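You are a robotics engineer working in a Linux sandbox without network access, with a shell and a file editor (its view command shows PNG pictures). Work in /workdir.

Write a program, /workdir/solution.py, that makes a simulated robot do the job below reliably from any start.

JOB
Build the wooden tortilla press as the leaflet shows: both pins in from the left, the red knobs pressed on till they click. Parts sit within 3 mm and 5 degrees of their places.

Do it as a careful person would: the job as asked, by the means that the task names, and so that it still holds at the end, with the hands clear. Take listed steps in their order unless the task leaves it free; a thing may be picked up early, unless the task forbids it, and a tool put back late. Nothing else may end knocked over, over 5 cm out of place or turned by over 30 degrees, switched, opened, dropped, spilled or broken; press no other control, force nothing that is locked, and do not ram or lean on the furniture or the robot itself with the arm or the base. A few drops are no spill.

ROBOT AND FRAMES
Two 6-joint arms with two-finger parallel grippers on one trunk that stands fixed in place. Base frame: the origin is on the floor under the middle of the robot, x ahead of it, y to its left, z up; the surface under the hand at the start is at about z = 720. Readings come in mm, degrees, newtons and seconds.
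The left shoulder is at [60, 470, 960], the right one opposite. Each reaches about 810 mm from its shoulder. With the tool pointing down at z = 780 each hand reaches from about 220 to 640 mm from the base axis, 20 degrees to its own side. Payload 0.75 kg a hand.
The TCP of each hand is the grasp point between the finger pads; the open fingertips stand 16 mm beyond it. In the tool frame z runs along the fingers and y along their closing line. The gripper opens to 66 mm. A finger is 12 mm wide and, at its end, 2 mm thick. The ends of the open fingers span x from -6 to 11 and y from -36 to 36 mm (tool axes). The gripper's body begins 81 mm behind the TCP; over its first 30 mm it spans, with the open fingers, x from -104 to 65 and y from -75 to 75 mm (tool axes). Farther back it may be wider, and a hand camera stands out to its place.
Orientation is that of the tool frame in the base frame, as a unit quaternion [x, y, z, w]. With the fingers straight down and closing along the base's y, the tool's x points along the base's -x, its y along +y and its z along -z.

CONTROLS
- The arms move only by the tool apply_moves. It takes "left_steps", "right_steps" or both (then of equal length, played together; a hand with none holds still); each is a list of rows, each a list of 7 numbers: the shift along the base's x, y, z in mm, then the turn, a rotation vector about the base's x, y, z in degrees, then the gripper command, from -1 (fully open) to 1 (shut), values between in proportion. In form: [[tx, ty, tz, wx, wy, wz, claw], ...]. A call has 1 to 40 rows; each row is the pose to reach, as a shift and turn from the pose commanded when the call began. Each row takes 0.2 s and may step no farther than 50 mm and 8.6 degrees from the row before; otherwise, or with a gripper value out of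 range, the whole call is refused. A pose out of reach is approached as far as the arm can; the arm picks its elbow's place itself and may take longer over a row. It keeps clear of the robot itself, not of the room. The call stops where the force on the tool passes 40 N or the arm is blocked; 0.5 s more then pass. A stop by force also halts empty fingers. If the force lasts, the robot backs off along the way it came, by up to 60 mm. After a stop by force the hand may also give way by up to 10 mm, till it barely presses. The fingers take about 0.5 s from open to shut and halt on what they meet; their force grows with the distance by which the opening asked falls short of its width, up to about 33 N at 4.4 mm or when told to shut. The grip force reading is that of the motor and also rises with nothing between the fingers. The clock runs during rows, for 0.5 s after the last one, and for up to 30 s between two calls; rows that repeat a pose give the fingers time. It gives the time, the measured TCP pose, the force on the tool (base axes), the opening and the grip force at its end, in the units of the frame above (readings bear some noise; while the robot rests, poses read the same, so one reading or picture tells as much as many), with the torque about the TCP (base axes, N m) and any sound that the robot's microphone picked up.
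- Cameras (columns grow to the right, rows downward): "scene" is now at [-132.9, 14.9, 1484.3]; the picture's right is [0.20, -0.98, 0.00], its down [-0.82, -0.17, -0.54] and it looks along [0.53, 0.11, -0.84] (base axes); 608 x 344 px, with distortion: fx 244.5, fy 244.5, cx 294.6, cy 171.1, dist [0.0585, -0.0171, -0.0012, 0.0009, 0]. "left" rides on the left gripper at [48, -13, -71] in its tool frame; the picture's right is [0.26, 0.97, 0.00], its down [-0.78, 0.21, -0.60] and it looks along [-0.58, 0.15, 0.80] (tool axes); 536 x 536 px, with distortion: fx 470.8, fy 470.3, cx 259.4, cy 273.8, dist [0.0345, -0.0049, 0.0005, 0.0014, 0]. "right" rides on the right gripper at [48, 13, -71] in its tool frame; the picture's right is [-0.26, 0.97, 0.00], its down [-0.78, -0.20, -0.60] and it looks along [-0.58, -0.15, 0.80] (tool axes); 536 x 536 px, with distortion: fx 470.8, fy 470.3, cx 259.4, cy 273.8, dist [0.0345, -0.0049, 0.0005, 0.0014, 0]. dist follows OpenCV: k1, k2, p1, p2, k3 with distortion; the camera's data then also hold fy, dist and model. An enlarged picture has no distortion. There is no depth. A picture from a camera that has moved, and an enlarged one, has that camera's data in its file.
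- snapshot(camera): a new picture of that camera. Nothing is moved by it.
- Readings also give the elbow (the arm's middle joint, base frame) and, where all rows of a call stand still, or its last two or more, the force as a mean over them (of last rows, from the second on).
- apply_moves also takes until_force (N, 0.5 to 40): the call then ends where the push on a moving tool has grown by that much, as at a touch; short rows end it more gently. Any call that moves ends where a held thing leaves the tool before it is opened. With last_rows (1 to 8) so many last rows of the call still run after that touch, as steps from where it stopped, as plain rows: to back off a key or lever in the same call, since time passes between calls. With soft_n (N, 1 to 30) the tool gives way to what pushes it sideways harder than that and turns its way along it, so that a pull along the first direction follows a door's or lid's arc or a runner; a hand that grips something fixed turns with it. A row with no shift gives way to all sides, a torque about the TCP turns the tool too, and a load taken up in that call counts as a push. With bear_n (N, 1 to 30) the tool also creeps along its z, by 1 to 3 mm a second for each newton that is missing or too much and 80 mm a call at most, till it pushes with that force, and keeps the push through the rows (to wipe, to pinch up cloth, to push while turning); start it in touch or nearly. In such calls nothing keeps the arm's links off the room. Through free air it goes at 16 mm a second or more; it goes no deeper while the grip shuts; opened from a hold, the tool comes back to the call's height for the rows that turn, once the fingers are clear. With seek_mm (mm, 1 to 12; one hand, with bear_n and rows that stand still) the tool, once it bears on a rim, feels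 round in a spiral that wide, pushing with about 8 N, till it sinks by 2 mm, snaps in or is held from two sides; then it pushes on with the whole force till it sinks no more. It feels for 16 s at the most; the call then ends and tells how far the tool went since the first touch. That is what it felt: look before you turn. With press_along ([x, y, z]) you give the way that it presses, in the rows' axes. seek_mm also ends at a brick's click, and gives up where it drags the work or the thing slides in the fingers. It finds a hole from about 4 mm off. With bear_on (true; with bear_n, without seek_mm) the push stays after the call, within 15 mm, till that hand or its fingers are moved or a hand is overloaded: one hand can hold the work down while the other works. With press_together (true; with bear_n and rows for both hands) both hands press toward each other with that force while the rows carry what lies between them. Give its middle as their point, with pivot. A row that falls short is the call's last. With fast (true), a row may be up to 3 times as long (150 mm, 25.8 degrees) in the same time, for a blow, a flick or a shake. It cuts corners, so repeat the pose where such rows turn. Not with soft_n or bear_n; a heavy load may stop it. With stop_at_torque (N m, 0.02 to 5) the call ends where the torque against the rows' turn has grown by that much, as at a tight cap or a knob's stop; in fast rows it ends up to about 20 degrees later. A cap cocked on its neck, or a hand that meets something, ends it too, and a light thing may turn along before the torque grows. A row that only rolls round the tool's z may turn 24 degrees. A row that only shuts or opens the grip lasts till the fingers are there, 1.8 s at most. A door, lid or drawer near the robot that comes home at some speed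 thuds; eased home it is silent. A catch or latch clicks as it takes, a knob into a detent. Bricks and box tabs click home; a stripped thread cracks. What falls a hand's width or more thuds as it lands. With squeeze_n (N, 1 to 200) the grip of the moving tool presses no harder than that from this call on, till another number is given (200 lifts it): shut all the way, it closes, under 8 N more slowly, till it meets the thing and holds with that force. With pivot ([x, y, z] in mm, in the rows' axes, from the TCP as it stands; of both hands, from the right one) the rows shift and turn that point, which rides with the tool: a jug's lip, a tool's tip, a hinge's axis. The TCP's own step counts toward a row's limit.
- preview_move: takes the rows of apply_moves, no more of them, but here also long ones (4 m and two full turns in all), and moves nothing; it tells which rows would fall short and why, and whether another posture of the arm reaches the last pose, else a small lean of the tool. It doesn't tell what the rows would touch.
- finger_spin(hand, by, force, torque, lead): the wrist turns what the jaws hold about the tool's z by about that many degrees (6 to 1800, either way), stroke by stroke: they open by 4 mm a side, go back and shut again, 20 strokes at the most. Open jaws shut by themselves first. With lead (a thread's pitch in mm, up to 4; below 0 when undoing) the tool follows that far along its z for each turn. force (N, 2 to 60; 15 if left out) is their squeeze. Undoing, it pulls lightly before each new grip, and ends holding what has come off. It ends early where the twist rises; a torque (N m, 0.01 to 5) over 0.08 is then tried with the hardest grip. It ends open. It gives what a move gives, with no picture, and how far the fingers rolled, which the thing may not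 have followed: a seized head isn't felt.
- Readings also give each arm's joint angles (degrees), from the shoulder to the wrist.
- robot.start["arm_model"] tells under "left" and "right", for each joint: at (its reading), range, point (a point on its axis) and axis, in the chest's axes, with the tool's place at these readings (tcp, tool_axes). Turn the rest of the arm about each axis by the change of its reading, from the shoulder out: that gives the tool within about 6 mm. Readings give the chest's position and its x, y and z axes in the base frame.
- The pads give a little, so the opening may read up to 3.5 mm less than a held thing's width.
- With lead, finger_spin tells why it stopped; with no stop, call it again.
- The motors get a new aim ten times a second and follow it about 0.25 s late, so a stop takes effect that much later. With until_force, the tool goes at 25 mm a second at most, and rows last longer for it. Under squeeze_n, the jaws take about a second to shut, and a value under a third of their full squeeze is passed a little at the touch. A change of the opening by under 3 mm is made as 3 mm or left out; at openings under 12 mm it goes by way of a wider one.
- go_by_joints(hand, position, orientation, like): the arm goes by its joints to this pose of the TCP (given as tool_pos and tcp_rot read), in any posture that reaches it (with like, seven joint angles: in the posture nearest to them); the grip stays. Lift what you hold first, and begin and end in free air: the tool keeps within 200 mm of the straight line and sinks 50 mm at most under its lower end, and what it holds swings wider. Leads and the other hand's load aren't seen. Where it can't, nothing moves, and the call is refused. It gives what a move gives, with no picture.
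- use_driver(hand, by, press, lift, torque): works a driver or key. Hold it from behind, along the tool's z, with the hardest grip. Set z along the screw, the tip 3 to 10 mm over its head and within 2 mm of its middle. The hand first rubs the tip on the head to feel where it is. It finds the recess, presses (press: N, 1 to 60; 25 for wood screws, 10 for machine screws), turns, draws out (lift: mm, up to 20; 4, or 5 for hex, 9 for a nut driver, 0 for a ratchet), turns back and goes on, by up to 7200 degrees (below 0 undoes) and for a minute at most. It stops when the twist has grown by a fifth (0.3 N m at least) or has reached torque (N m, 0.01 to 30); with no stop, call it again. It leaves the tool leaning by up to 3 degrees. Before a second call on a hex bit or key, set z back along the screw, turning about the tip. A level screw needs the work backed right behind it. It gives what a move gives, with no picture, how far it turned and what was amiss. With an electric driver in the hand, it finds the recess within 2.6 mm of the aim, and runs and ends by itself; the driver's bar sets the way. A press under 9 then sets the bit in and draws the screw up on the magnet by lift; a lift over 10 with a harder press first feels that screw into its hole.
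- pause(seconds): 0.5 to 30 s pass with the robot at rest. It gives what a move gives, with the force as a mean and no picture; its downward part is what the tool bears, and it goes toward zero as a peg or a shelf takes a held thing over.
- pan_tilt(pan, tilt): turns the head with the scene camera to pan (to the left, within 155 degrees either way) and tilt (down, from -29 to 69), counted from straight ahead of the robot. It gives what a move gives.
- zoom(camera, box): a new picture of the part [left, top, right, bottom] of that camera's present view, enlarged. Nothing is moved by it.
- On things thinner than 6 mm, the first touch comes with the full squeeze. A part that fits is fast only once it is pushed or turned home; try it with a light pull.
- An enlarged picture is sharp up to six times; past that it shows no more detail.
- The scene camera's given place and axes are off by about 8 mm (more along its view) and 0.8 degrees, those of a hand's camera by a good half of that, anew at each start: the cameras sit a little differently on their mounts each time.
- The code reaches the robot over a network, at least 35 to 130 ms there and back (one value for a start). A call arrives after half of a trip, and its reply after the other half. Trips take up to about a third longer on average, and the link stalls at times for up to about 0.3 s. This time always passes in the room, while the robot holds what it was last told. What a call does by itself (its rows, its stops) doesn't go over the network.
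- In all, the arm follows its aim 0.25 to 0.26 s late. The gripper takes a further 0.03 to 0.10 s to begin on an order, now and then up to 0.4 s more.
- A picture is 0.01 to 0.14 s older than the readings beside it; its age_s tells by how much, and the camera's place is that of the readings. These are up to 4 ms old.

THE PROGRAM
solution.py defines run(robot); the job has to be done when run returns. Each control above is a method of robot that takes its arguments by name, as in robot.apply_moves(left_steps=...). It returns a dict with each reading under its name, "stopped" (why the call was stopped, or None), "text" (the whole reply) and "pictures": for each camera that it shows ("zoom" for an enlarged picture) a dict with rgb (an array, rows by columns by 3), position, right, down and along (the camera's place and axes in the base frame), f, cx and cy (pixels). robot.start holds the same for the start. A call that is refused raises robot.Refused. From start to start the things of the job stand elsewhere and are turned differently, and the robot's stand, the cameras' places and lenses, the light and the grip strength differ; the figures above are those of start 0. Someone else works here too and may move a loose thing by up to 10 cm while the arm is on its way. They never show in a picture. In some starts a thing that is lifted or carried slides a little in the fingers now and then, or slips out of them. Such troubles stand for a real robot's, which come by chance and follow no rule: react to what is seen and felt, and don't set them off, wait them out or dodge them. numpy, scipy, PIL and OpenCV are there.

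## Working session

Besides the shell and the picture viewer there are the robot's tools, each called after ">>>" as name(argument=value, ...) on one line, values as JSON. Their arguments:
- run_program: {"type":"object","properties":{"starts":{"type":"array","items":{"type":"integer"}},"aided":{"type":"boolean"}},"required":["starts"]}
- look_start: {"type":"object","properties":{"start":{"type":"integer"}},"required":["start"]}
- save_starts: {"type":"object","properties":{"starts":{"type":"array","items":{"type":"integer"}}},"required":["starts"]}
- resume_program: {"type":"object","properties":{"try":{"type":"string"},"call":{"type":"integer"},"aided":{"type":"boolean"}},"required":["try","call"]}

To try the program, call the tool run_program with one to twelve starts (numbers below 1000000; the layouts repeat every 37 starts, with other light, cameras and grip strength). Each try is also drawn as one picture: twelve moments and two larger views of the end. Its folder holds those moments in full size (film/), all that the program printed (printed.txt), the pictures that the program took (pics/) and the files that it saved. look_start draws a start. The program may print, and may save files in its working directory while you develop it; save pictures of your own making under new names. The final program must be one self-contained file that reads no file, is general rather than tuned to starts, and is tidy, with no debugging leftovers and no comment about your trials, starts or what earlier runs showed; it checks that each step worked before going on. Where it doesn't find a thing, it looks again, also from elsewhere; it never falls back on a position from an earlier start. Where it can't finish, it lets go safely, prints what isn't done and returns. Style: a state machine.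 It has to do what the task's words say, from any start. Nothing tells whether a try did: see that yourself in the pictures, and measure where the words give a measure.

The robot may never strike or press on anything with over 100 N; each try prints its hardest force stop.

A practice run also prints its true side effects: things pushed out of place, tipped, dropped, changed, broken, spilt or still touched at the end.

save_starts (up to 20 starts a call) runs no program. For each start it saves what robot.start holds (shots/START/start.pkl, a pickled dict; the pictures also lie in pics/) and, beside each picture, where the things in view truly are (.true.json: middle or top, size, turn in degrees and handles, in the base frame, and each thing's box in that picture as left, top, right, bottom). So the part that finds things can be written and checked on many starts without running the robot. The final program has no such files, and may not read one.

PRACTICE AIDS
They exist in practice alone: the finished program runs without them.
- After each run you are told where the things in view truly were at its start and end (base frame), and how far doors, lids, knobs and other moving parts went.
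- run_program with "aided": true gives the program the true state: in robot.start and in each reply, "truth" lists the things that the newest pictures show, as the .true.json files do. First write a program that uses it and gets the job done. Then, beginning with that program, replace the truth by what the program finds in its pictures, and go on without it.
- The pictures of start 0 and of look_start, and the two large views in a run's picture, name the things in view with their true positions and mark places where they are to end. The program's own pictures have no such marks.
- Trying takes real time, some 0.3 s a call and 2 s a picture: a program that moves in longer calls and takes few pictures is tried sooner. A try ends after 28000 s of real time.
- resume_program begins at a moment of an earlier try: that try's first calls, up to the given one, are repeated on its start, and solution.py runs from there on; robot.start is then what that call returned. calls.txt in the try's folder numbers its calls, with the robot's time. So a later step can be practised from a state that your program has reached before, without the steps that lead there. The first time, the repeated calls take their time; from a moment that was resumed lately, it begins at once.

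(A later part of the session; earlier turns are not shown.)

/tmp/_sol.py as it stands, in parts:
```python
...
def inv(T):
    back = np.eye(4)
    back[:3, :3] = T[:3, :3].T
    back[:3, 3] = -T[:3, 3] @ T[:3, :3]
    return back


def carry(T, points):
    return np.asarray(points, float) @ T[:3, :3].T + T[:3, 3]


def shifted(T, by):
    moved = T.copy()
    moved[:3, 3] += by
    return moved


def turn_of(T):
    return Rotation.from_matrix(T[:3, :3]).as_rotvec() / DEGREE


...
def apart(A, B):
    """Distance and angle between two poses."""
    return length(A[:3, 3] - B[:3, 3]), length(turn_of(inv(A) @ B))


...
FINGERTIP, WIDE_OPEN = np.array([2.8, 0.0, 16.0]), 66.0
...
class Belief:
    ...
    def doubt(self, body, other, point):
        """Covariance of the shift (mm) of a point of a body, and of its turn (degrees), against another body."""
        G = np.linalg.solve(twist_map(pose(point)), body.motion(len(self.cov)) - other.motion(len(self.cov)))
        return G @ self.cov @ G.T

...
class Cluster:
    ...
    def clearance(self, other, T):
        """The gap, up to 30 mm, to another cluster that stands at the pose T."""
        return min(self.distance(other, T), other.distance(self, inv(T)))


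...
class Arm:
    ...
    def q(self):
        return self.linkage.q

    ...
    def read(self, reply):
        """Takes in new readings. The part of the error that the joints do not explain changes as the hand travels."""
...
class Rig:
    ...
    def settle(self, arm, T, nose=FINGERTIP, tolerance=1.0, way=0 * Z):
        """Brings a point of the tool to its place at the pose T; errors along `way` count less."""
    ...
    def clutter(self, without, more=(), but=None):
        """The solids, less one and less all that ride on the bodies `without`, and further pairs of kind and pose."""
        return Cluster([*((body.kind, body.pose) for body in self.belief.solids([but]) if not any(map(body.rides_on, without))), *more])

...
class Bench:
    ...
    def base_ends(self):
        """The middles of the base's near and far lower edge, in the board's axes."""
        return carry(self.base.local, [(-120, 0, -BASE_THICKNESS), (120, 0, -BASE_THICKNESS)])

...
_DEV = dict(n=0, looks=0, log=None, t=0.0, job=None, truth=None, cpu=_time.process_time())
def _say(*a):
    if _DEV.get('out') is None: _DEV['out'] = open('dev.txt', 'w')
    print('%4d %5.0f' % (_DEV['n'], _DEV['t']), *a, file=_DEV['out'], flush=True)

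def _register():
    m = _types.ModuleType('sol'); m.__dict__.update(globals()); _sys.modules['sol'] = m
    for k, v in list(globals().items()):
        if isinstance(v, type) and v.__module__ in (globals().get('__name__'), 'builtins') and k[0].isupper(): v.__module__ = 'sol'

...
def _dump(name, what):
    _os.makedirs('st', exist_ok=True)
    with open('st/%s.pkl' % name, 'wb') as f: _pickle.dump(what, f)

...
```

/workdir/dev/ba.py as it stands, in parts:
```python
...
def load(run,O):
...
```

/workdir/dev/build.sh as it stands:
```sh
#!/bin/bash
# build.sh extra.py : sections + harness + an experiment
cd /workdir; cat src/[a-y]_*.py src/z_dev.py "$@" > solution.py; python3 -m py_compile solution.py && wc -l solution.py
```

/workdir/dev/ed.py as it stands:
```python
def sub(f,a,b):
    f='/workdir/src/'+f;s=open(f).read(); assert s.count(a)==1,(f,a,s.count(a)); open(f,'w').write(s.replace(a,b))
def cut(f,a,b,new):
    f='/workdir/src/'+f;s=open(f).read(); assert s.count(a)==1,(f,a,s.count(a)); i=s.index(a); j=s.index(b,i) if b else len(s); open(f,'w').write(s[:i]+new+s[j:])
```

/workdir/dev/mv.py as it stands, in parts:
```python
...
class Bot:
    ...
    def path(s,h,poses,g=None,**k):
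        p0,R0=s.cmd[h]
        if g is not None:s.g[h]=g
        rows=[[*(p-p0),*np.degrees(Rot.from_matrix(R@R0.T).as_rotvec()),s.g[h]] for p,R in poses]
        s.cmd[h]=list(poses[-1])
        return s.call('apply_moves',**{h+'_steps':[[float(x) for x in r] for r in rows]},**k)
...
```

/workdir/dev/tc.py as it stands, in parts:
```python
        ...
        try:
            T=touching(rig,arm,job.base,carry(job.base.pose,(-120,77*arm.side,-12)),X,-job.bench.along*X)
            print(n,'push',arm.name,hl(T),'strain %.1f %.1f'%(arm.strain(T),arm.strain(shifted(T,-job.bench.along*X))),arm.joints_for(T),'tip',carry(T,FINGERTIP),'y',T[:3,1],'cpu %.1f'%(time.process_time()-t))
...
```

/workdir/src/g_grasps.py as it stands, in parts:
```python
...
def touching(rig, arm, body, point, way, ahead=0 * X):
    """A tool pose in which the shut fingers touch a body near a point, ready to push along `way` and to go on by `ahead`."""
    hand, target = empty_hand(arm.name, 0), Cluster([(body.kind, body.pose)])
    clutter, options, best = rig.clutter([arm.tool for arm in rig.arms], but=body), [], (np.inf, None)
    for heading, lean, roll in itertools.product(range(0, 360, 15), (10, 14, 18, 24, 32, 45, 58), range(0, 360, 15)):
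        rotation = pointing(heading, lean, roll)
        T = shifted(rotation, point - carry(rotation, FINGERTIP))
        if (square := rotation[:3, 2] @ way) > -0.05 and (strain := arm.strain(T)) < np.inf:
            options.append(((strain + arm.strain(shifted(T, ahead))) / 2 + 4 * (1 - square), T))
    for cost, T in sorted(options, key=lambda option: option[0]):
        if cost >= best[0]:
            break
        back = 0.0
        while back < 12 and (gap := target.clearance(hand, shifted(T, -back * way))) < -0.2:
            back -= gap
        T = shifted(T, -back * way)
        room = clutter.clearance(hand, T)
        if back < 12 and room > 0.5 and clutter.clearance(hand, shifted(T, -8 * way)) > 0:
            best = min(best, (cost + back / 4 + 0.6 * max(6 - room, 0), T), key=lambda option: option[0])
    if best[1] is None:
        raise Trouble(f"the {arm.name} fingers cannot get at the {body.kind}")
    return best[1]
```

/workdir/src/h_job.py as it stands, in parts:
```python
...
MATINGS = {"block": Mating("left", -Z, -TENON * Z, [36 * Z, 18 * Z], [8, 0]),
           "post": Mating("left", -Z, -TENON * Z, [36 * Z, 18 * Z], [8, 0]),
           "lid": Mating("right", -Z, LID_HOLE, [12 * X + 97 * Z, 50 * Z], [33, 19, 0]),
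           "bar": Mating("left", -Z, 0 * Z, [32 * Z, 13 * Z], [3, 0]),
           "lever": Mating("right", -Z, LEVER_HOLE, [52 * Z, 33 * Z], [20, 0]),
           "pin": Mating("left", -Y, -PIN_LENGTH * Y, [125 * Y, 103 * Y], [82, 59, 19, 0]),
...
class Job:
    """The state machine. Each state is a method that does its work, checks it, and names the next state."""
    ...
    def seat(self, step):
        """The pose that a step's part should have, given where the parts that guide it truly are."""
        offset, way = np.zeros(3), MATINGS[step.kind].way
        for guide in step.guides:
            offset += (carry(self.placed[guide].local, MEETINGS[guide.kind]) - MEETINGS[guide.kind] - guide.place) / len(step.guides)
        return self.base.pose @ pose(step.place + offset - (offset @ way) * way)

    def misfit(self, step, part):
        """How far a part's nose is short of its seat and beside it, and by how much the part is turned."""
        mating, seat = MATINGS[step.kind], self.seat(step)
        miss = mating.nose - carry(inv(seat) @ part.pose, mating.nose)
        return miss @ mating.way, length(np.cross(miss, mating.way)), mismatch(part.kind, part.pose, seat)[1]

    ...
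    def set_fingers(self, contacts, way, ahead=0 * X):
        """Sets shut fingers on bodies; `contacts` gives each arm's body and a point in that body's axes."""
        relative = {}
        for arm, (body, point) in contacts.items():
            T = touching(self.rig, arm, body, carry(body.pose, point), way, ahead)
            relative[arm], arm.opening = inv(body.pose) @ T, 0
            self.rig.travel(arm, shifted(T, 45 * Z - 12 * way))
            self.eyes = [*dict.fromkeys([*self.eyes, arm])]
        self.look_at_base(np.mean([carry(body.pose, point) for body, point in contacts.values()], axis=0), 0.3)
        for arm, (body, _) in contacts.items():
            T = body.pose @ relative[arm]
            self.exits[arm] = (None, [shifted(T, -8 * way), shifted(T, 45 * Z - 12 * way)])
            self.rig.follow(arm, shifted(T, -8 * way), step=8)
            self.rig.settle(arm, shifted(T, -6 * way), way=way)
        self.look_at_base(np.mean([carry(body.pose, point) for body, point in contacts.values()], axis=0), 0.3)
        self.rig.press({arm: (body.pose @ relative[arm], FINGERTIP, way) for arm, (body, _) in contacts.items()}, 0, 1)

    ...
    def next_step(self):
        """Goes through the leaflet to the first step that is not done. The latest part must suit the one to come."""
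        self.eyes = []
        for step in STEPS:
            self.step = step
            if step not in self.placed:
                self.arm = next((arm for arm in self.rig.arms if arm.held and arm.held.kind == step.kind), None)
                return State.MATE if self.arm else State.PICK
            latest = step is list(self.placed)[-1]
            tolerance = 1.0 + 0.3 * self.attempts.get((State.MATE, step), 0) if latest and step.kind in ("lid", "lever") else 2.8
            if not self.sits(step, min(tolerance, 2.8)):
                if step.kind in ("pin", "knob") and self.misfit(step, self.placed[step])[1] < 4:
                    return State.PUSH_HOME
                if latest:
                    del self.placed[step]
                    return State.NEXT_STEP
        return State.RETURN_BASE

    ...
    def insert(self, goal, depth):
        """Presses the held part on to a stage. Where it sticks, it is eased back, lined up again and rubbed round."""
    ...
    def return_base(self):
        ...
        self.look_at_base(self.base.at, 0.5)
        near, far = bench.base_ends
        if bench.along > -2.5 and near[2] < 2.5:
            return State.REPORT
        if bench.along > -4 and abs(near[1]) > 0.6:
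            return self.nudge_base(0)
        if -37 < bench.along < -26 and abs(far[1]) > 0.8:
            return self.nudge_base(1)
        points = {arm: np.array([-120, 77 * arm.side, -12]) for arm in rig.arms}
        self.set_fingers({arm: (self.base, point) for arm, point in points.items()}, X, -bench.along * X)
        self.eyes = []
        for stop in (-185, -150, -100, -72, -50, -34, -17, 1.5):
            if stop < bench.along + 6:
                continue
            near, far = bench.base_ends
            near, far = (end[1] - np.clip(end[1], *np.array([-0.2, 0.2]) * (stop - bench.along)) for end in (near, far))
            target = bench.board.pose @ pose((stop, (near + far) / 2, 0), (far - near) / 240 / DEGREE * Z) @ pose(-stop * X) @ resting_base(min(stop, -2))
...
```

```bash
cd /workdir/dev; python3 - <<'EOF'
from ed import *
sub('g_grasps.py','> -0.05 and (strain','> -0.13 and (strain')
sub('g_grasps.py','while back < 12 and','while back < 15 and')
sub('g_grasps.py','if back < 12 and room > 0.5 and clutter.clearance(hand, shifted(T, -8 * way)) > 0:','if back < 15 and room > 0.5 and clutter.clearance(hand, shifted(T, -6 * way)) > -1:')
sub('g_grasps.py','back / 4 + 0.6 * max(6 - room, 0), T)','back / 4 + 0.6 * max(8 - room, 0), T)')
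s=open('/workdir/src/h_job.py').read()
s=s.replace('45 * Z - 12 * way','45 * Z - 7 * way').replace('-8 * way','-6 * way').replace('[-120, 77 * arm.side, -12]','[-120, 78 * arm.side, -11]')
s=s.replace('self.rig.settle(arm, shifted(T, -6 * way), way=way)','self.rig.settle(arm, shifted(T, -5 * way), way=way)')
open('/workdir/src/h_job.py','w').write(s)
s=open('tc.py').read().replace('(-120,77*arm.side,-12)','(-120,78*arm.side,-11)');open('tc.py','w').write(s)
EOF
OMP_NUM_THREADS=1 python3 tc.py | grep -v draw
cat > x4.py <<'EOF'

# ---- dev wrapper
_CFG = dict(stop=None, resume=None)
def _rel(job, body):
    T = inv(job.base.pose) @ body.pose
    return '%s %s' % (T[:3, 3], turn_of(T))
def _wrap(cls, name, after=None):
    f = getattr(cls, name)
    def g(s, *a, **k):
        n0 = _DEV['n']
        try: r = f(s, *a, **k)
        except Trouble as e:
            _say('  !', name, e); raise
        if after: after(s, r, n0, *a, **k)
        return r
    setattr(cls, name, g)
def _sd(job, body, other, point): return np.sqrt(np.diag(job.belief.doubt(body, other, point)))
def _after_watch(s, r, n0, moved):
    arm = s.arm; part = arm.held; nose = carry(part.pose, MATINGS[part.kind].nose)
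    _say('  watch', r, 'nose', carry(inv(s.seat(s.step)), nose) - MATINGS[part.kind].nose, 'ang %.1f' % s.misfit(s.step, part)[2], 'sd', _sd(s, part, s.base, nose), 'F', arm.force, 'gap', arm.gap)
_wrap(Job, 'watch', _after_watch)
_wrap(Job, 'look_at_base', lambda s, r, n0, *a: _say('  base', s.base.local[:3, 3], turn_of(s.base.local), 'ends', s.bench.base_ends.round(1).tolist()))
_wrap(Job, 'plan', lambda s, r, n0, parts: _say('  plan', r[0].kind, r[0].middle, r[1].arm.name, 'cost %.1f+%.1f' % (r[1].cost, r[1].grasp.cost), 'z', r[1].tool[:3, 2].round(2).tolist(), 'open', r[1].opening, 'tip', carry(r[1].grasp.pose, FINGERTIP)))
_wrap(Job, 'release', lambda s, r, n0, st, parent: _say('  released'))
_wrap(Rig, 'settle', lambda s, r, n0, arm, T, nose=FINGERTIP, *a, **k: _say('  settle', arm.name[0], _DEV['n'] - n0, 'calls miss', carry(T, nose) - carry(arm.pose, nose), 'ang %.1f' % apart(T, arm.pose)[1], 'F', arm.force))
_wrap(Rig, 'press', lambda s, r, n0, goals, *a, **k: _say('  press', _DEV['n'] - n0, 'calls', *('%s miss %s F %s' % (arm.name[0], carry(T, nose) - carry(arm.pose, nose), arm.force) for arm, (T, nose, _) in goals.items())))
_wrap(Rig, 'grip', lambda s, r, n0, arm, opening: _say('  grip', arm.name[0], opening, '->', arm.gap))
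_wrap(Rig, 'travel', lambda s, r, n0, arm, T: _say('  travel', arm.name[0], carry(arm.pose, FINGERTIP), 'miss %.1f %.1f' % apart(T, arm.pose), 'q', arm.q.round(0)))
class _Stop(Exception): pass
def _state(name):
    f = getattr(Job, name)
    def g(s):
        _say('=====', name, s.step.name, s.attempts.get((s.state, s.step)), 'cpu %.0f' % _time.process_time())
        if name in ('next_step', 'return_base', 'report'):
            for step, part in list(s.placed.items())[-1 if name == 'next_step' else 0:]:
                _say('  placed', step.name, _rel(s, part), 'misfit', np.array(s.misfit(step, part)))
        _dump('state%04d_%s' % (_DEV['n'], name), s)
        if _CFG['stop'] and _CFG['stop'](s, name): raise _Stop
        try: return f(s)
        except Trouble as e:
            _say('  TROUBLE', e); raise
    setattr(Job, name, g)
for _n in 'survey draw_base next_step pick set_aside mate push_home let_go return_base report'.split(): _state(_n)
def run(robot):
    _register()
    if _CFG['resume']:
        job = _pickle.load(open(_CFG['resume'], 'rb')); job.rig.robot = robot
        job.attempts[job.state, job.step] -= 1
        _DEV['n'] = int(_os.path.basename(_CFG['resume'])[5:9])
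        if _CFG.get('fix'): _CFG['fix'](job)
    else: job = Job(robot)
    _DEV['job'] = job
    try: job.run()
    except _Stop: _say('stopped by request')
    except Exception:
        import traceback; _say(traceback.format_exc()); raise
EOF
echo "_CFG['stop'] = lambda s, name: name == 'pick' and s.step.kind == 'post'" > cfg.py; cd ..; dev/build.sh dev/x4.py dev/cfg.py; cat /tmp/pl_a.txt
```

```text
0 hinge pin h -90 l 58 strain 0.6 [ 28.    46.38  89.45  83.63  48.89 -35.26] tip [ 0.   15.17 -0.  ] y [-0.    0.53 -0.85] cpu 2.2
0 hinge knob h  90 l 58 strain 0.5 [29.37 47.32 87.69 83.78 48.02 -4.02] tip [  0.   -21.31  -0.  ] y [0.5  0.46 0.73] cpu 2.3
0 lever pin h-105 l 58 strain 0.7 [ 41.21  29.64 122.14  95.96  49.91 -26.32] tip [ 0.   15.42 -0.  ] y [-0.36  0.57 -0.73] cpu 2.9
0 lever knob h 120 l 58 strain 0.4 [ 40.54  35.22 109.13  77.63  58.6  -17.84] tip [  0.   -21.42  -0.  ] y [0.2  0.65 0.73] cpu 3.3
0 push left h-105 l 18 strain 1.8 1.1 [  58.04   30.51  114.63   31.36   25.72 -134.29] tip [244.01  88.   736.52] y [ 0.27 -0.92  0.27] cpu 4.0
0 push right h 105 l 24 strain 2.2 1.3 [  57.33   32.04  113.92   46.59   24.45 -148.99] tip [243.8  -68.   736.52] y [-0.28 -0.89 -0.35] cpu 4.0
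0 nudge 1 left h -60 l 45 strain 2.1 [ 26.83  57.64  67.    57.61  27.27 -19.29] tip [ 55.    87.34 -13.  ] y [ 0.13  0.78 -0.61]
0 nudge 1 right h  60 l 45 strain 2.4 [ 28.72  59.44  63.13  53.6   27.14 -13.6 ] tip [ 55.   -87.34 -13.  ] y [-0.13  0.78  0.61]
0 nudge 0 left h -75 l 45 strain 0.7 [ 27.85  49.28  84.54  71.13  33.22 -30.09] tip [-60.    86.96 -13.  ] y [ 0.07  0.73 -0.68]
0 nudge 0 right h  75 l 45 strain 0.8 [ 29.91  50.67  81.45  69.25  32.38 -26.19] tip [-60.   -86.96 -13.  ] y [-0.07  0.73  0.68]
2 hinge pin h -90 l 58 strain 0.6 [ 33.26  48.95  82.22  82.55  45.66 -28.34] tip [-0.   15.17  0.  ] y [-0.    0.53 -0.85] cpu 1.9
2 hinge knob h  90 l 58 strain 0.5 [23.92 43.34 94.93 82.93 51.37 -8.84] tip [  0.   -21.31   0.  ] y [0.5  0.46 0.73] cpu 2.7
2 lever pin h-105 l 58 strain 0.7 [ 47.2   32.91 114.36  97.44  46.36 -20.79] tip [ 0.   15.42 -0.  ] y [-0.36  0.57 -0.73] cpu 3.0
2 lever knob h 105 l 58 strain 0.6 [ 36.44  27.36 128.16  94.54  52.36  14.14] tip [  0.   -21.94  -0.  ] y [0.9  0.38 0.22] cpu 3.2
2 push left h-105 l 18 strain 1.2 0.9 [  61.72   35.52  103.84   25.28   29.75 -124.14] tip [243.57  38.   736.35] y [ 0.27 -0.92  0.27] cpu 3.9
2 push right h 105 l 24 strain 3.9 1.3 [  52.79   27.86  123.57   55.85   22.85 -163.32] tip [ 243.36 -118.    736.35] y [-0.28 -0.89 -0.35] cpu 4.7
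2 nudge 1 left h -75 l 45 strain 1.6 [ 30.82  58.76  64.69  57.79  35.62 -11.72] tip [ 55.    86.96 -13.  ] y [ 0.07  0.73 -0.68]
2 nudge 1 right h  75 l 45 strain 0.7 [ 22.95  52.52  78.27  65.74  37.71 -27.53] tip [ 55.   -86.96 -13.  ] y [-0.07  0.73  0.68]
2 nudge 0 left h -90 l 45 strain 0.8 [32.85 50.99 81.39 66.05 40.54 72.71] tip [-60.    88.46 -13.  ] y [-1.  0.  0.]
2 nudge 0 right h  90 l 45 strain 0.5 [24.34 45.8  93.1  69.16 43.58 60.33] tip [-60.   -88.46 -13.  ] y [1. 0. 0.]
10 hinge pin h -90 l 58 strain 0.7 [ 33.14  49.97  81.52  82.79  45.71 -28.79] tip [ 0.   15.17 -0.  ] y [-0.    0.53 -0.85] cpu 1.7
10 hinge knob h  90 l 58 strain 0.5 [23.82 44.4  94.26 83.17 51.38 -9.34] tip [  0.   -21.31  -0.  ] y [0.5  0.46 0.73] cpu 2.7
10 lever pin h-105 l 58 strain 0.7 [ 46.93  33.11 113.97  97.01  46.48 -20.5 ] tip [ 0.   15.42 -0.  ] y [-0.36  0.57 -0.73] cpu 3.0
10 lever knob h 105 l 58 strain 0.6 [ 36.19  27.56 127.74  94.13  52.45  14.44] tip [  0.   -21.94  -0.  ] y [0.9  0.38 0.22] cpu 3.1
10 push left h-105 l 18 strain 1.2 1.8 [  61.67   35.52  103.79   25.25   29.81 -124.16] tip [244.01  38.   736.52] y [ 0.27 -0.92  0.27] cpu 3.3
10 push right h 105 l 24 strain 3.9 1.2 [  52.73   27.85  123.52   55.72   22.91 -163.23] tip [ 243.8  -118.    736.52] y [-0.28 -0.89 -0.35] cpu 4.4
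10 nudge 1 left h -60 l 45 strain 3.4 [31.43 62.67 56.23 46.68 27.69 -4.26] tip [ 55.    87.34 -13.  ] y [ 0.13  0.78 -0.61]
10 nudge 1 right h  75 l 45 strain 2.1 [ 20.91  60.82  60.29  55.66  43.92 -15.84] tip [ 55.   -86.96 -13.  ] y [-0.07  0.73  0.68]
10 nudge 0 left h -75 l 45 strain 1.1 [ 32.84  53.07  76.16  65.52  31.43 -19.54] tip [-60.    86.96 -13.  ] y [ 0.07  0.73 -0.68]
10 nudge 0 right h  75 l 45 strain 0.6 [ 24.61  47.46  88.62  73.07  34.71 -35.2 ] tip [-60.   -86.96 -13.  ] y [-0.07  0.73  0.68]
2298 solution.py
== start 3 [535.  10. 729.] -160.0
right hinge block  l pick 1.1+0.0 h  23 l 30 open 46 w32 at [668. 347. 758.] place 1.0 h -79 l 31 open 46 tip [ 0.  6. 18.] cpu 5.8
left hinge block   l pick 0.4+2.0 h   0 l 15 open 36 w22 at [569. 305. 758.] place 0.5 h   0 l 22 open 36 tip [ 1.  0. 25.] cpu 2.1
right lever post   l pick 0.2+0.0 h -90 l  0 open 46 w32 at [435. 305. 776.] place 0.0 h  -0 l  7 open 46 tip [ 0. -0. 41.] cpu 4.4
left lever post    l pick 0.2+0.0 h -90 l  0 open 46 w32 at [501. 305. 776.] place 0.0 h  -0 l  7 open 46 tip [ 0. -0. 41.] cpu 2.4
lid                r pick 0.3+1.9 h   0 l 15 open 54 w40 at [ 535. -320.  753.] place 0.6 h   0 l 22 open 54 tip [-11.   0.  28.] cpu 1.3
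hinge pin          l pick 0.2+0.6 h -90 l  0 open 36 w22 at [495. 194. 745.] place 2.9 h  -0 l  7 open 36 tip [ 0.  8. -8.] cpu 17.9
hinge knob         r pick 1.6+1.1 h  90 l 15 open 36 w22 at [ 495. -125.  743.] place 1.8 h  67 l 16 open 36 tip [ 0. -9. -5.] cpu 23.6
pressure bar       l pick 0.4+1.9 h  48 l  0 open 46 w32 at [532. 444. 736.] place 0.5 h   0 l  7 open 46 tip [ 0.  0. -2.] cpu 10.6
lever              r pick 1.7+1.1 h   0 l  0 open 38 w24 at [ 536. -185.  741.] place 1.3 h   0 l  7 open 38 tip [ 0.  0. -6.] cpu 2.2
lever pin          l pick 0.6+1.1 h   0 l 15 open 36 w22 at [575. 194. 745.] place 2.2 h   0 l  7 open 36 tip [0. 8. 6.] cpu 10.1
lever knob         r pick 2.9+1.9 h  46 l 21 open 36 w22 at [ 575. -126.  743.] place 1.2 h 119 l 17 open 36 tip [  0. -10.   1.] cpu 14.1
== start 5 [535. -40. 729.] -160.0
right hinge block  l pick 2.9+0.6 h -90 l 45 open 40 w32 at [569. 255. 758.] place 2.3 h -84 l 45 open 46 tip [ 0. -6. 22.] cpu 2.4
left hinge block no grasp suits the block
right lever post   l pick 0.4+0.6 h -90 l 15 open 46 w32 at [501. 255. 776.] place 0.1 h -67 l 16 open 46 tip [ 0.  2. 44.] cpu 3.8
left lever post    l pick 0.2+0.0 h -90 l  0 open 46 w32 at [435. 255. 776.] place 0.0 h  -0 l  7 open 46 tip [ 0. -0. 41.] cpu 2.0
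lid                r pick 0.1+1.1 h   0 l  0 open 54 w40 at [ 535. -370.  753.] place 0.2 h   0 l  7 open 54 tip [-11.   0.  24.] cpu 1.2
hinge pin          l pick 0.4+1.1 h -90 l 15 open 36 w22 at [495. 144. 745.] place 3.1 h -67 l 16 open 36 tip [ 0.  7. -5.] cpu 13.6
hinge knob         r pick 1.4+0.6 h  27 l  0 open 36 w22 at [ 495. -175.  743.] place 2.2 h   0 l  7 open 36 tip [  0. -10.   8.] cpu 26.9
```

```bash
cd /workdir/dev; python3 - <<'EOF'
from ed import *
sub('h_job.py','latest = step is list','latest = step == list')
EOF
cd ..; dev/build.sh dev/x4.py dev/cfg.py; python3 - <<'EOF'
import sys,os,pickle
sys.path.insert(0,'/workdir/dev')
g={'__name__':'solution'}
exec(compile(open('/workdir/solution.py').read(),'solution.py','exec'),g)
class F:
    Refused=Exception
    start=pickle.load(open('/workdir/shots/1/start.pkl','rb'))
g['_register']();j=g['Job'](F());j.placed[g['STEPS'][5]]=j.base;j.attempts[j.state,j.step]=1
k=pickle.loads(pickle.dumps(j));print(k.state is j.state,k.attempts,k.placed)
EOF
```

```text
2298 solution.py
True {(<State.SURVEY: 1>, Step(name='right hinge block', kind='block', place=(100, -31.5, 0), guides=())): 1} {Step(name='hinge pin', kind='pin', place=(100, 42.5, 28.2), guides=(Step(name='left hinge block', kind='block', place=(100, 31.5, 0), guides=()),)): <sol.Body object at 0x7f42cd2ca510>}
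```

>>> run_program(starts=[1])

```text
start 1: the program ran to its end; ended at 169 s after 109 calls; force stops 0; side effects: none; picture: runs/017_start1/film.png
truly, at the start (base frame, mm): hinge block middle [732.0, 252.0, 749.0], turned -5.0 degrees; hinge block middle [619.0, 305.0, 758.0], turned -90.0 degrees; lever post middle [551.0, 305.0, 776.0], turned -90.0 degrees; lever post middle [492.0, 264.0, 776.0], turned 70.0 degrees; press lid middle [586.0, -320.0, 753.0], turned -90.0 degrees; pressure bar middle [614.0, 436.0, 736.0], turned -104.0 degrees; press lever middle [586.0, -185.0, 741.0], turned -90.0 degrees; steel pin middle [625.0, 194.0, 745.0], turned -2.0 degrees; steel pin middle [545.0, 194.0, 745.0], turned -2.0 degrees; red knob middle [625.0, -125.0, 743.0], turned -94.0 degrees; red knob middle [545.0, -125.0, 743.0], turned -93.0 degrees; press base middle [585.0, 10.0, 743.0], turned -90.0 degrees; tortilla press board middle [585.0, 10.0, 733.0], turned -90.0 degrees
truly, at the end (base frame, mm): hinge block middle [497.0, 51.0, 784.0], turned -86.0 degrees; hinge block middle [502.0, -12.0, 785.0], turned -86.0 degrees; lever post middle [551.0, 305.0, 776.0], turned -90.0 degrees; lever post middle [492.0, 264.0, 776.0], turned 70.0 degrees; press lid middle [585.0, -320.0, 753.0], turned -90.0 degrees; pressure bar middle [614.0, 436.0, 736.0], turned -104.0 degrees; press lever middle [586.0, -185.0, 741.0], turned -90.0 degrees; steel pin middle [625.0, 194.0, 745.0], turned 0.0 degrees; steel pin middle [545.0, 194.0, 745.0], turned 0.0 degrees; red knob middle [625.0, -125.0, 743.0], turned -90.0 degrees; red knob middle [545.0, -125.0, 743.0], turned -90.0 degrees; press base middle [404.0, 12.0,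 746.0], turned -86.0 degrees; tortilla press board middle [585.0, 10.0, 733.0], turned -90.0 degrees; yellow t-shirt middle [585.0, -532.0, 758.0], its own corners (two of the hem, then the upper outer ends) [[587.0, -605.0, 721.0], [577.0, -544.0, 721.0], [671.0, -477.0, 721.0], [505.0, -586.0, 721.0]], the middle of its top edge [587.0, -452.0, 732.0], 18% lying open; tortilla press leaflet middle [855.0, -12.0, 853.0], turned -95.0 degrees
```

```bash
cd /workdir; cat runs/017_start1/printed.txt | head -20; cut -c1-230 runs/017_start1/dev.txt
```

```text
   0     0 ===== survey right hinge block 1 cpu 1
   6     7 look 0006_001 board 0.91 base 1.00 | l 0.0/0.0 r 0.0/0.0 cpu 0.5
   8    11   travel l [433.2 236.6 958.4] miss 3.2 0.4 q [28. 14. 88.  9. 73. -5.]
   9    14   travel r [ 433.7 -228.6  956.9] miss 3.4 0.1 q [29. 15. 87.  9. 73. -4.]
  11    14 look 0011_002 board 0.90 base 0.99 finger 0.90 finger 1.00 finger 0.98 finger 0.98 | l 6.8/3.1 r 4.2/1.5 cpu 1.9
  12    21   travel r [ 327.1 -470.2  974.3] miss 0.4 0.2 q [  0. -14. 119.   0.  76.   1.]
  13    24   travel l [499.8 422.9 992.7] miss 1.2 0.3 q [  2.  21.  72.   8.  92. -25.]
  15    24 look 0015_003 board 0.85 base 1.00 finger 1.00 finger 0.98 | l 3.9/0.4 r 2.1/0.3 cpu 0.4
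  15    24 ===== draw_base right hinge block 1 cpu 19
  16    43   travel l [471.4  33.3 791. ] miss 3.5 0.3 q [ 44.  56.  50.   8.  67. -46.]
  18    45   settle l 2 calls miss [-0.3  0.1  1.2] ang 0.3 F [ 11.5 -10.5  -4.6]
  20    45 look 0020_004 board 0.95 base 0.99 lid 0.97 lever 0.90 knob 0.87 knob 0.84 post 0.96 pin 0.88 finger 0.89 finger 0.73 | l 1.1/0.3 r 0.6/0.0 cpu 0.5
  20    45   base [ 0.  -0.1 28.1] [ 0. -0.  0.] ends [[-119.9, -0.1, 0.0], [120.1, -0.0, 0.2]]
  21    48   settle l 1 calls miss [ 0.3 -0.   0.1] ang 0.2 F [ 4.1 -4.2  5.3]
  23    48 look 0023_005 board 0.96 base 0.98 lid 0.99 lever 0.91 knob 0.86 knob 0.81 post 0.95 pin 0.87 finger 0.88 finger 0.75 | l 0.5/0.1 r 0.3/0.0 cpu 0.5
  23    48   base [ 0.  -0.1 28.1] [ 0. -0.  0.] ends [[-120.0, -0.1, 0.0], [120.0, -0.0, 0.2]]
  24    49   settle l 1 calls miss [ 0.2  0.1 -0.6] ang 0.2 F [-15.3  13.5   4.1]
  25    51   press 1 calls l miss [ 0.6 -0.2  0.6] F [-18.9  17.7   5.5]
  26    52   grip l 0 -> 12.5
  30    58   settle l 3 calls miss [-0.3 -0.7  2.4] ang 0.9 F [ 28.2 -24.5 -10.1]
  31    66 STOP stopped in row 34 (left hand): the held thing left the tool; the commanded pose is now the measured one
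  34    70   grip l 21.5 -> 22.0
  37    72 look 0037_006 board 0.98 base 0.31 lid 0.98 lever 0.91 knob 0.84 finger 0.87 finger 0.82 | l 1.4/0.3 r 0.5/0.1 cpu 0.4
  37    72   base [-210.5   -0.4   29.5] [ 0.3 -5.2  4.2] ends [[-327.2, -8.9, -9.3], [-88.8, 8.5, 12.5]]
  37    72 ===== draw_base right hinge block 2 cpu 21
  37    72 ===== next_step right hinge block 1 cpu 21
  37    72 ===== pick right hinge block 1 cpu 21
  37    72   plan block [621.2 301.2 758.8] left cost 3.6+1.5 z [0.01, -0.5, -0.86] open 40 tip [ 0.   1.8 25. ]
  38    82   travel l [621.2 317.4 799.5] miss 0.6 0.4 q [  5.  54.  55.  31.  71. -93.]
  40    82 look 0040_007 board 0.91 base 0.30 lid 0.97 lever 0.90 knob 0.92 bar 0.98 post 0.94 post 0.98 block 0.94 block 0.97 pin 0.87 pin 0.87 finger 0.84 finger 0.99 | l 0.8/0.4 r 0.1/0.0 cpu 0.5
  40    82   settle l 0 calls miss [-1.  -0.3  0.2] ang 0.5 F [ 3.6 -0.4  5.6]
  42    86   settle l 1 calls miss [-0.3 -0.2  0.8] ang 0.3 F [-26.3   3.1   4.5]
  43    88   grip l 0 -> 31.2
  44    90 ===== mate right hinge block 1 cpu 25
  46    90 look 0046_008 board 0.92 base 0.26 lid 0.98 lever 0.92 knob 0.93 bar 0.98 post 0.94 post 0.96 block 0.87 block 0.98 pin 0.89 pin 0.84 finger 0.64 finger 0.93 | l 0.3/0.1 r 0.1/0.0 cpu 0.5
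  46    90 look 0046_009 board 0.91 base 1.00 lid 0.98 lever 0.93 knob 0.93 bar 0.98 post 0.94 post 0.96 block 0.86 block 0.98 pin 0.89 pin 0.85 | l 0.0/0.0 r 0.0/0.0 cpu 0.4
  46    90 look 0046_010 board 0.92 base 1.00 lid 0.98 lever 0.92 knob 0.93 bar 0.98 post 0.94 post 0.96 block 0.87 block 0.98 pin 0.89 pin 0.85 | l 0.0/0.0 r 0.0/0.0 cpu 0.4
  46    90   base [-181.6    2.    29.1] [-0.4 -6.1  4.1] ends [[-297.6, -6.6, -11.5], [-59.6, 10.4, 13.9]]
  46    90   watch True nose [134.3 308.6  -0. ] ang 7.4 sd [1.8 0.7 2.3 0.6 0.5 0.4] F [ 0.3  0.6 -8.6] gap 31.2
  47    97   travel l [498.4 -18.3 832.7] miss 2.9 0.2 q [ 43.  52.  54.  21.  51. -53.]
  47    97   settle l 0 calls miss [ 0.9  1.1 -2.6] ang 0.2 F [ 4.  -2.9  5.1]
  49    97 look 0049_011 board 0.95 base 1.00 lid 0.96 lever 0.85 knob 0.83 knob 0.88 post 0.98 block 0.85 pin 0.93 pin 0.90 finger 0.58 finger 0.97 | l 0.9/0.3 r 0.5/0.0 cpu 0.6
  49    97   base [-182.5    1.7   31. ] [-0.3 -5.6  4.2] ends [[-298.9, -7.2, -8.5], [-60.6, 10.4, 14.8]]
  49    97   watch True nose [ 0.2 -0.2 38.5] ang 0.5 sd [0.2 0.2 0.3 0.3 0.2 0.2] F [ 4.  -2.9  5.1] gap 31.2
  52   102   settle l 3 calls miss [ 0.3 -0.5  1. ] ang 0.1 F [ 1.5 -1.  -8.5]
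  54   102 look 0054_012 board 0.95 base 0.99 lid 0.97 lever 0.90 knob 0.74 knob 0.87 post 1.00 block 0.88 pin 0.83 pin 0.88 finger 0.61 finger 0.96 | l 0.2/0.1 r 0.1/0.0 cpu 0.5
  54   102   base [-182.4    1.7   31. ] [-0.3 -5.5  4.2] ends [[-298.8, -7.2, -8.4], [-60.6, 10.4, 14.7]]
  54   102   watch True nose [-0.6  0.6 17.2] ang 0.2 sd [0.2 0.2 0.2 0.3 0.2 0.2] F [ 1.5 -1.  -8.5] gap 31.2
  59   108   settle l 5 calls miss [-0.3 -0.1 -0.7] ang 0.6 F [ 21.9 -20.4  -5.4]
  60   110   press 1 calls l miss [ 0.1 -0.1  1.2] F [ 5.  -3.7  4.2]
  62   110 look 0062_013 board 0.95 base 0.99 lid 0.96 lever 0.91 knob 0.79 knob 0.86 post 0.96 block 0.87 pin 0.86 finger 0.62 finger 0.96 | l 0.5/0.0 r 0.1/0.0 cpu 0.5
  62   110   base [-182.3    1.6   31. ] [-0.3 -5.5  4.2] ends [[-298.7, -7.2, -8.4], [-60.5, 10.5, 14.6]]
  62   110   watch True nose [-0.2  0.2  6.4] ang 0.6 sd [0.2 0.3 0.2 0.3 0.2 0.2] F [ 5.  -3.7  4.2] gap 31.2
  66   116   press 4 calls l miss [ 0.8 -1.  -0.7] F [-11.6   9.5   8.9]
  68   116 look 0068_014 board 0.94 base 1.00 lid 0.98 lever 0.93 knob 0.87 knob 0.80 post 0.96 block 0.88 pin 0.84 finger 0.60 finger 0.97 | l 0.3/0.1 r 0.1/0.0 cpu 0.5
  68   116   base [-182.     1.6   31. ] [-0.2 -5.3  4.2] ends [[-298.6, -7.3, -7.9], [-60.2, 10.5, 14.2]]
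  68   116   watch True nose [-0.6  0.8  0.8] ang 0.7 sd [0.3 0.3 0.2 0.3 0.3 0.3] F [-11.6   9.5   8.9] gap 31.2
  69   118   grip l 46 -> 46.2
  72   120 look 0072_015 board 0.94 base 1.00 lid 0.96 lever 0.92 knob 0.78 knob 0.86 post 1.00 block 0.90 pin 0.92 pin 0.82 finger 0.83 finger 0.95 | l 0.5/0.1 r 0.1/0.0 cpu 0.5
  72   120   base [-182.2    1.6   30.9] [-0.2 -5.4  4.3] ends [[-298.7, -7.3, -8.3], [-60.4, 10.5, 14.3]]
  72   120   released
  72   120 ===== next_step right hinge block 2 cpu 30
  72   120   placed right hinge block [ 99.2 -30.8   1.2] [   0.9    0.  -179.8] misfit [1.2 0.9 0.6]
  72   120 ===== pick left hinge block 1 cpu 30
  72   120   plan block [733.9 247.7 749.5] left cost 4.4+1.9 z [0.71, -0.06, -0.7] open 46 tip [ 0.   1.1 26.9]
  73   128   travel l [710.  248.6 785.3] miss 1.1 0.4 q [ 23.  55.  65. -38.  21.  51.]
  75   128 look 0075_016 board 0.94 base 1.00 bar 0.98 post 0.96 post 1.00 block 0.73 block 0.85 pin 0.77 pin 0.88 finger 0.86 finger 0.90 | l 1.1/0.2 r 0.1/0.0 cpu 0.4
  78   132   settle l 3 calls miss [-0.1  0.1 -0.2] ang 0.2 F [-2.5  1.3 -7.2]
  80   135   settle l 1 calls miss [ 0.3  0.3 -0.3] ang 0.1 F [-23.5  11.6   6.7]
  81   136   grip l 0 -> 31.0
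  82   138 ===== mate left hinge block 1 cpu 33
  84   138 look 0084_017 board 0.95 bar 0.99 post 0.99 post 1.00 block 0.82 block 0.78 pin 0.88 pin 0.91 finger 0.67 finger 0.99 | l 0.3/0.0 r 0.0/0.0 cpu 0.4
  84   138   base [-182.2    1.6   30.9] [-0.2 -5.4  4.2] ends [[-298.7, -7.3, -8.3], [-60.4, 10.5, 14.3]]
  84   138   watch True nose [241.7 183.4 -18.3] ang 81.8 sd [0.8 0.6 0.8 0.4 0.5 0.6] F [ 22.8  -9.7 -10.3] gap 31.0
  85   148   travel l [494.1  46.2 832.9] miss 1.3 0.4 q [ 34.  41.  83.  58.  38. -94.]
  85   148   settle l 0 calls miss [ 1.  -0.9 -0.6] ang 0.4 F [ 3.8 -1.1  4.8]
  87   148 look 0087_018 board 0.95 base 1.00 lid 0.91 lever 0.88 knob 0.82 knob 0.89 post 0.90 post 0.99 block 0.93 block 0.92 pin 0.78 finger 0.70 finger 1.00 | l 0.8/0.2 r 0.2/0.0 cpu 0.5
  87   148   base [-182.2    1.6   30.9] [-0.2 -5.4  4.2] ends [[-298.7, -7.3, -8.3], [-60.5, 10.5, 14.4]]
  87   148   watch True nose [ 0.2  0.2 36.9] ang 0.3 sd [0.3 0.3 0.3 0.3 0.2 0.3] F [ 3.8 -1.1  4.8] gap 31.0
  93   156   settle l 6 calls miss [-0.2 -0.9  1.5] ang 1.1 F [-8.2  7.3  5.6]
  95   156 look 0095_019 board 0.93 base 1.00 lever 0.86 knob 0.80 knob 0.92 post 0.88 post 0.99 block 0.93 block 0.93 pin 0.80 finger 0.67 finger 0.97 | l 0.3/0.1 r 0.1/0.0 cpu 0.5
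  95   156   base [-182.3    1.7   30.9] [-0.2 -5.5  4.3] ends [[-298.7, -7.2, -8.3], [-60.5, 10.6, 14.4]]
  95   156   watch True nose [ 0.5  0.4 16.3] ang 1.0 sd [0.2 0.2 0.2 0.2 0.2 0.3] F [-8.2  7.3  5.6] gap 31.0
  99   161   settle l 4 calls miss [ 0.5 -0.6  0.8] ang 0.5 F [-5.9  2.3 -2.2]
 100   162   press 1 calls l miss [ 0.1 -0.3  0.9] F [-13.4   8.6   5.4]
 102   162 look 0102_020 board 0.93 base 0.99 lever 0.91 knob 0.83 knob 0.88 post 0.89 post 0.99 block 0.88 block 0.90 pin 0.78 finger 0.69 finger 0.98 | l 0.4/0.1 r 0.0/0.0 cpu 0.5
 102   162   base [-182.3    1.7   30.9] [-0.2 -5.4  4.3] ends [[-298.8, -7.3, -8.2], [-60.5, 10.7, 14.3]]
 102   162   watch True nose [-0.2  0.2  6.8] ang 1.8 sd [0.2 0.3 0.2 0.3 0.2 0.3] F [-13.4   8.6   5.4] gap 31.0
 103   164   press 1 calls l miss [-0.2  0.3 -0.2] F [-17.6  11.8   8.6]
 105   164 look 0105_021 board 0.93 base 1.00 lever 0.92 knob 0.84 knob 0.86 post 0.98 block 0.92 block 0.87 pin 0.77 finger 0.68 finger 0.97 | l 0.3/0.1 r 0.0/0.0 cpu 0.5
 105   164   base [-182.1    1.7   30.9] [-0.1 -5.2  4.3] ends [[-298.7, -7.2, -7.9], [-60.4, 10.6, 13.9]]
 105   164   watch True nose [ 0.2 -0.2  0.7] ang 0.8 sd [0.2 0.3 0.2 0.3 0.2 0.3] F [-17.6  11.8   8.6] gap 31.0
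 106   166   grip l 46 -> 46.2
 109   168 look 0109_022 board 0.95 base 1.00 lid 0.95 lever 0.91 knob 0.78 knob 0.87 post 0.88 post 0.98 block 0.95 block 0.93 pin 0.76 finger 0.86 finger 1.00 | l 0.3/0.1 r 0.1/0.0 cpu 0.5
 109   168   base [-182.3    1.6   30.9] [-0.1 -5.3  4.2] ends [[-298.8, -7.2, -8.1], [-60.5, 10.5, 14.1]]
 109   168   released
 109   168 ===== next_step left hinge block 1 cpu 37
 109   168   placed left hinge block [99.8 31.4  0.2] [ -0.7   0.3 179.7] misfit [0.2 0.2 0.6]
 109   168 ===== pick right lever post 1 cpu 37
 109   168 stopped by request
```

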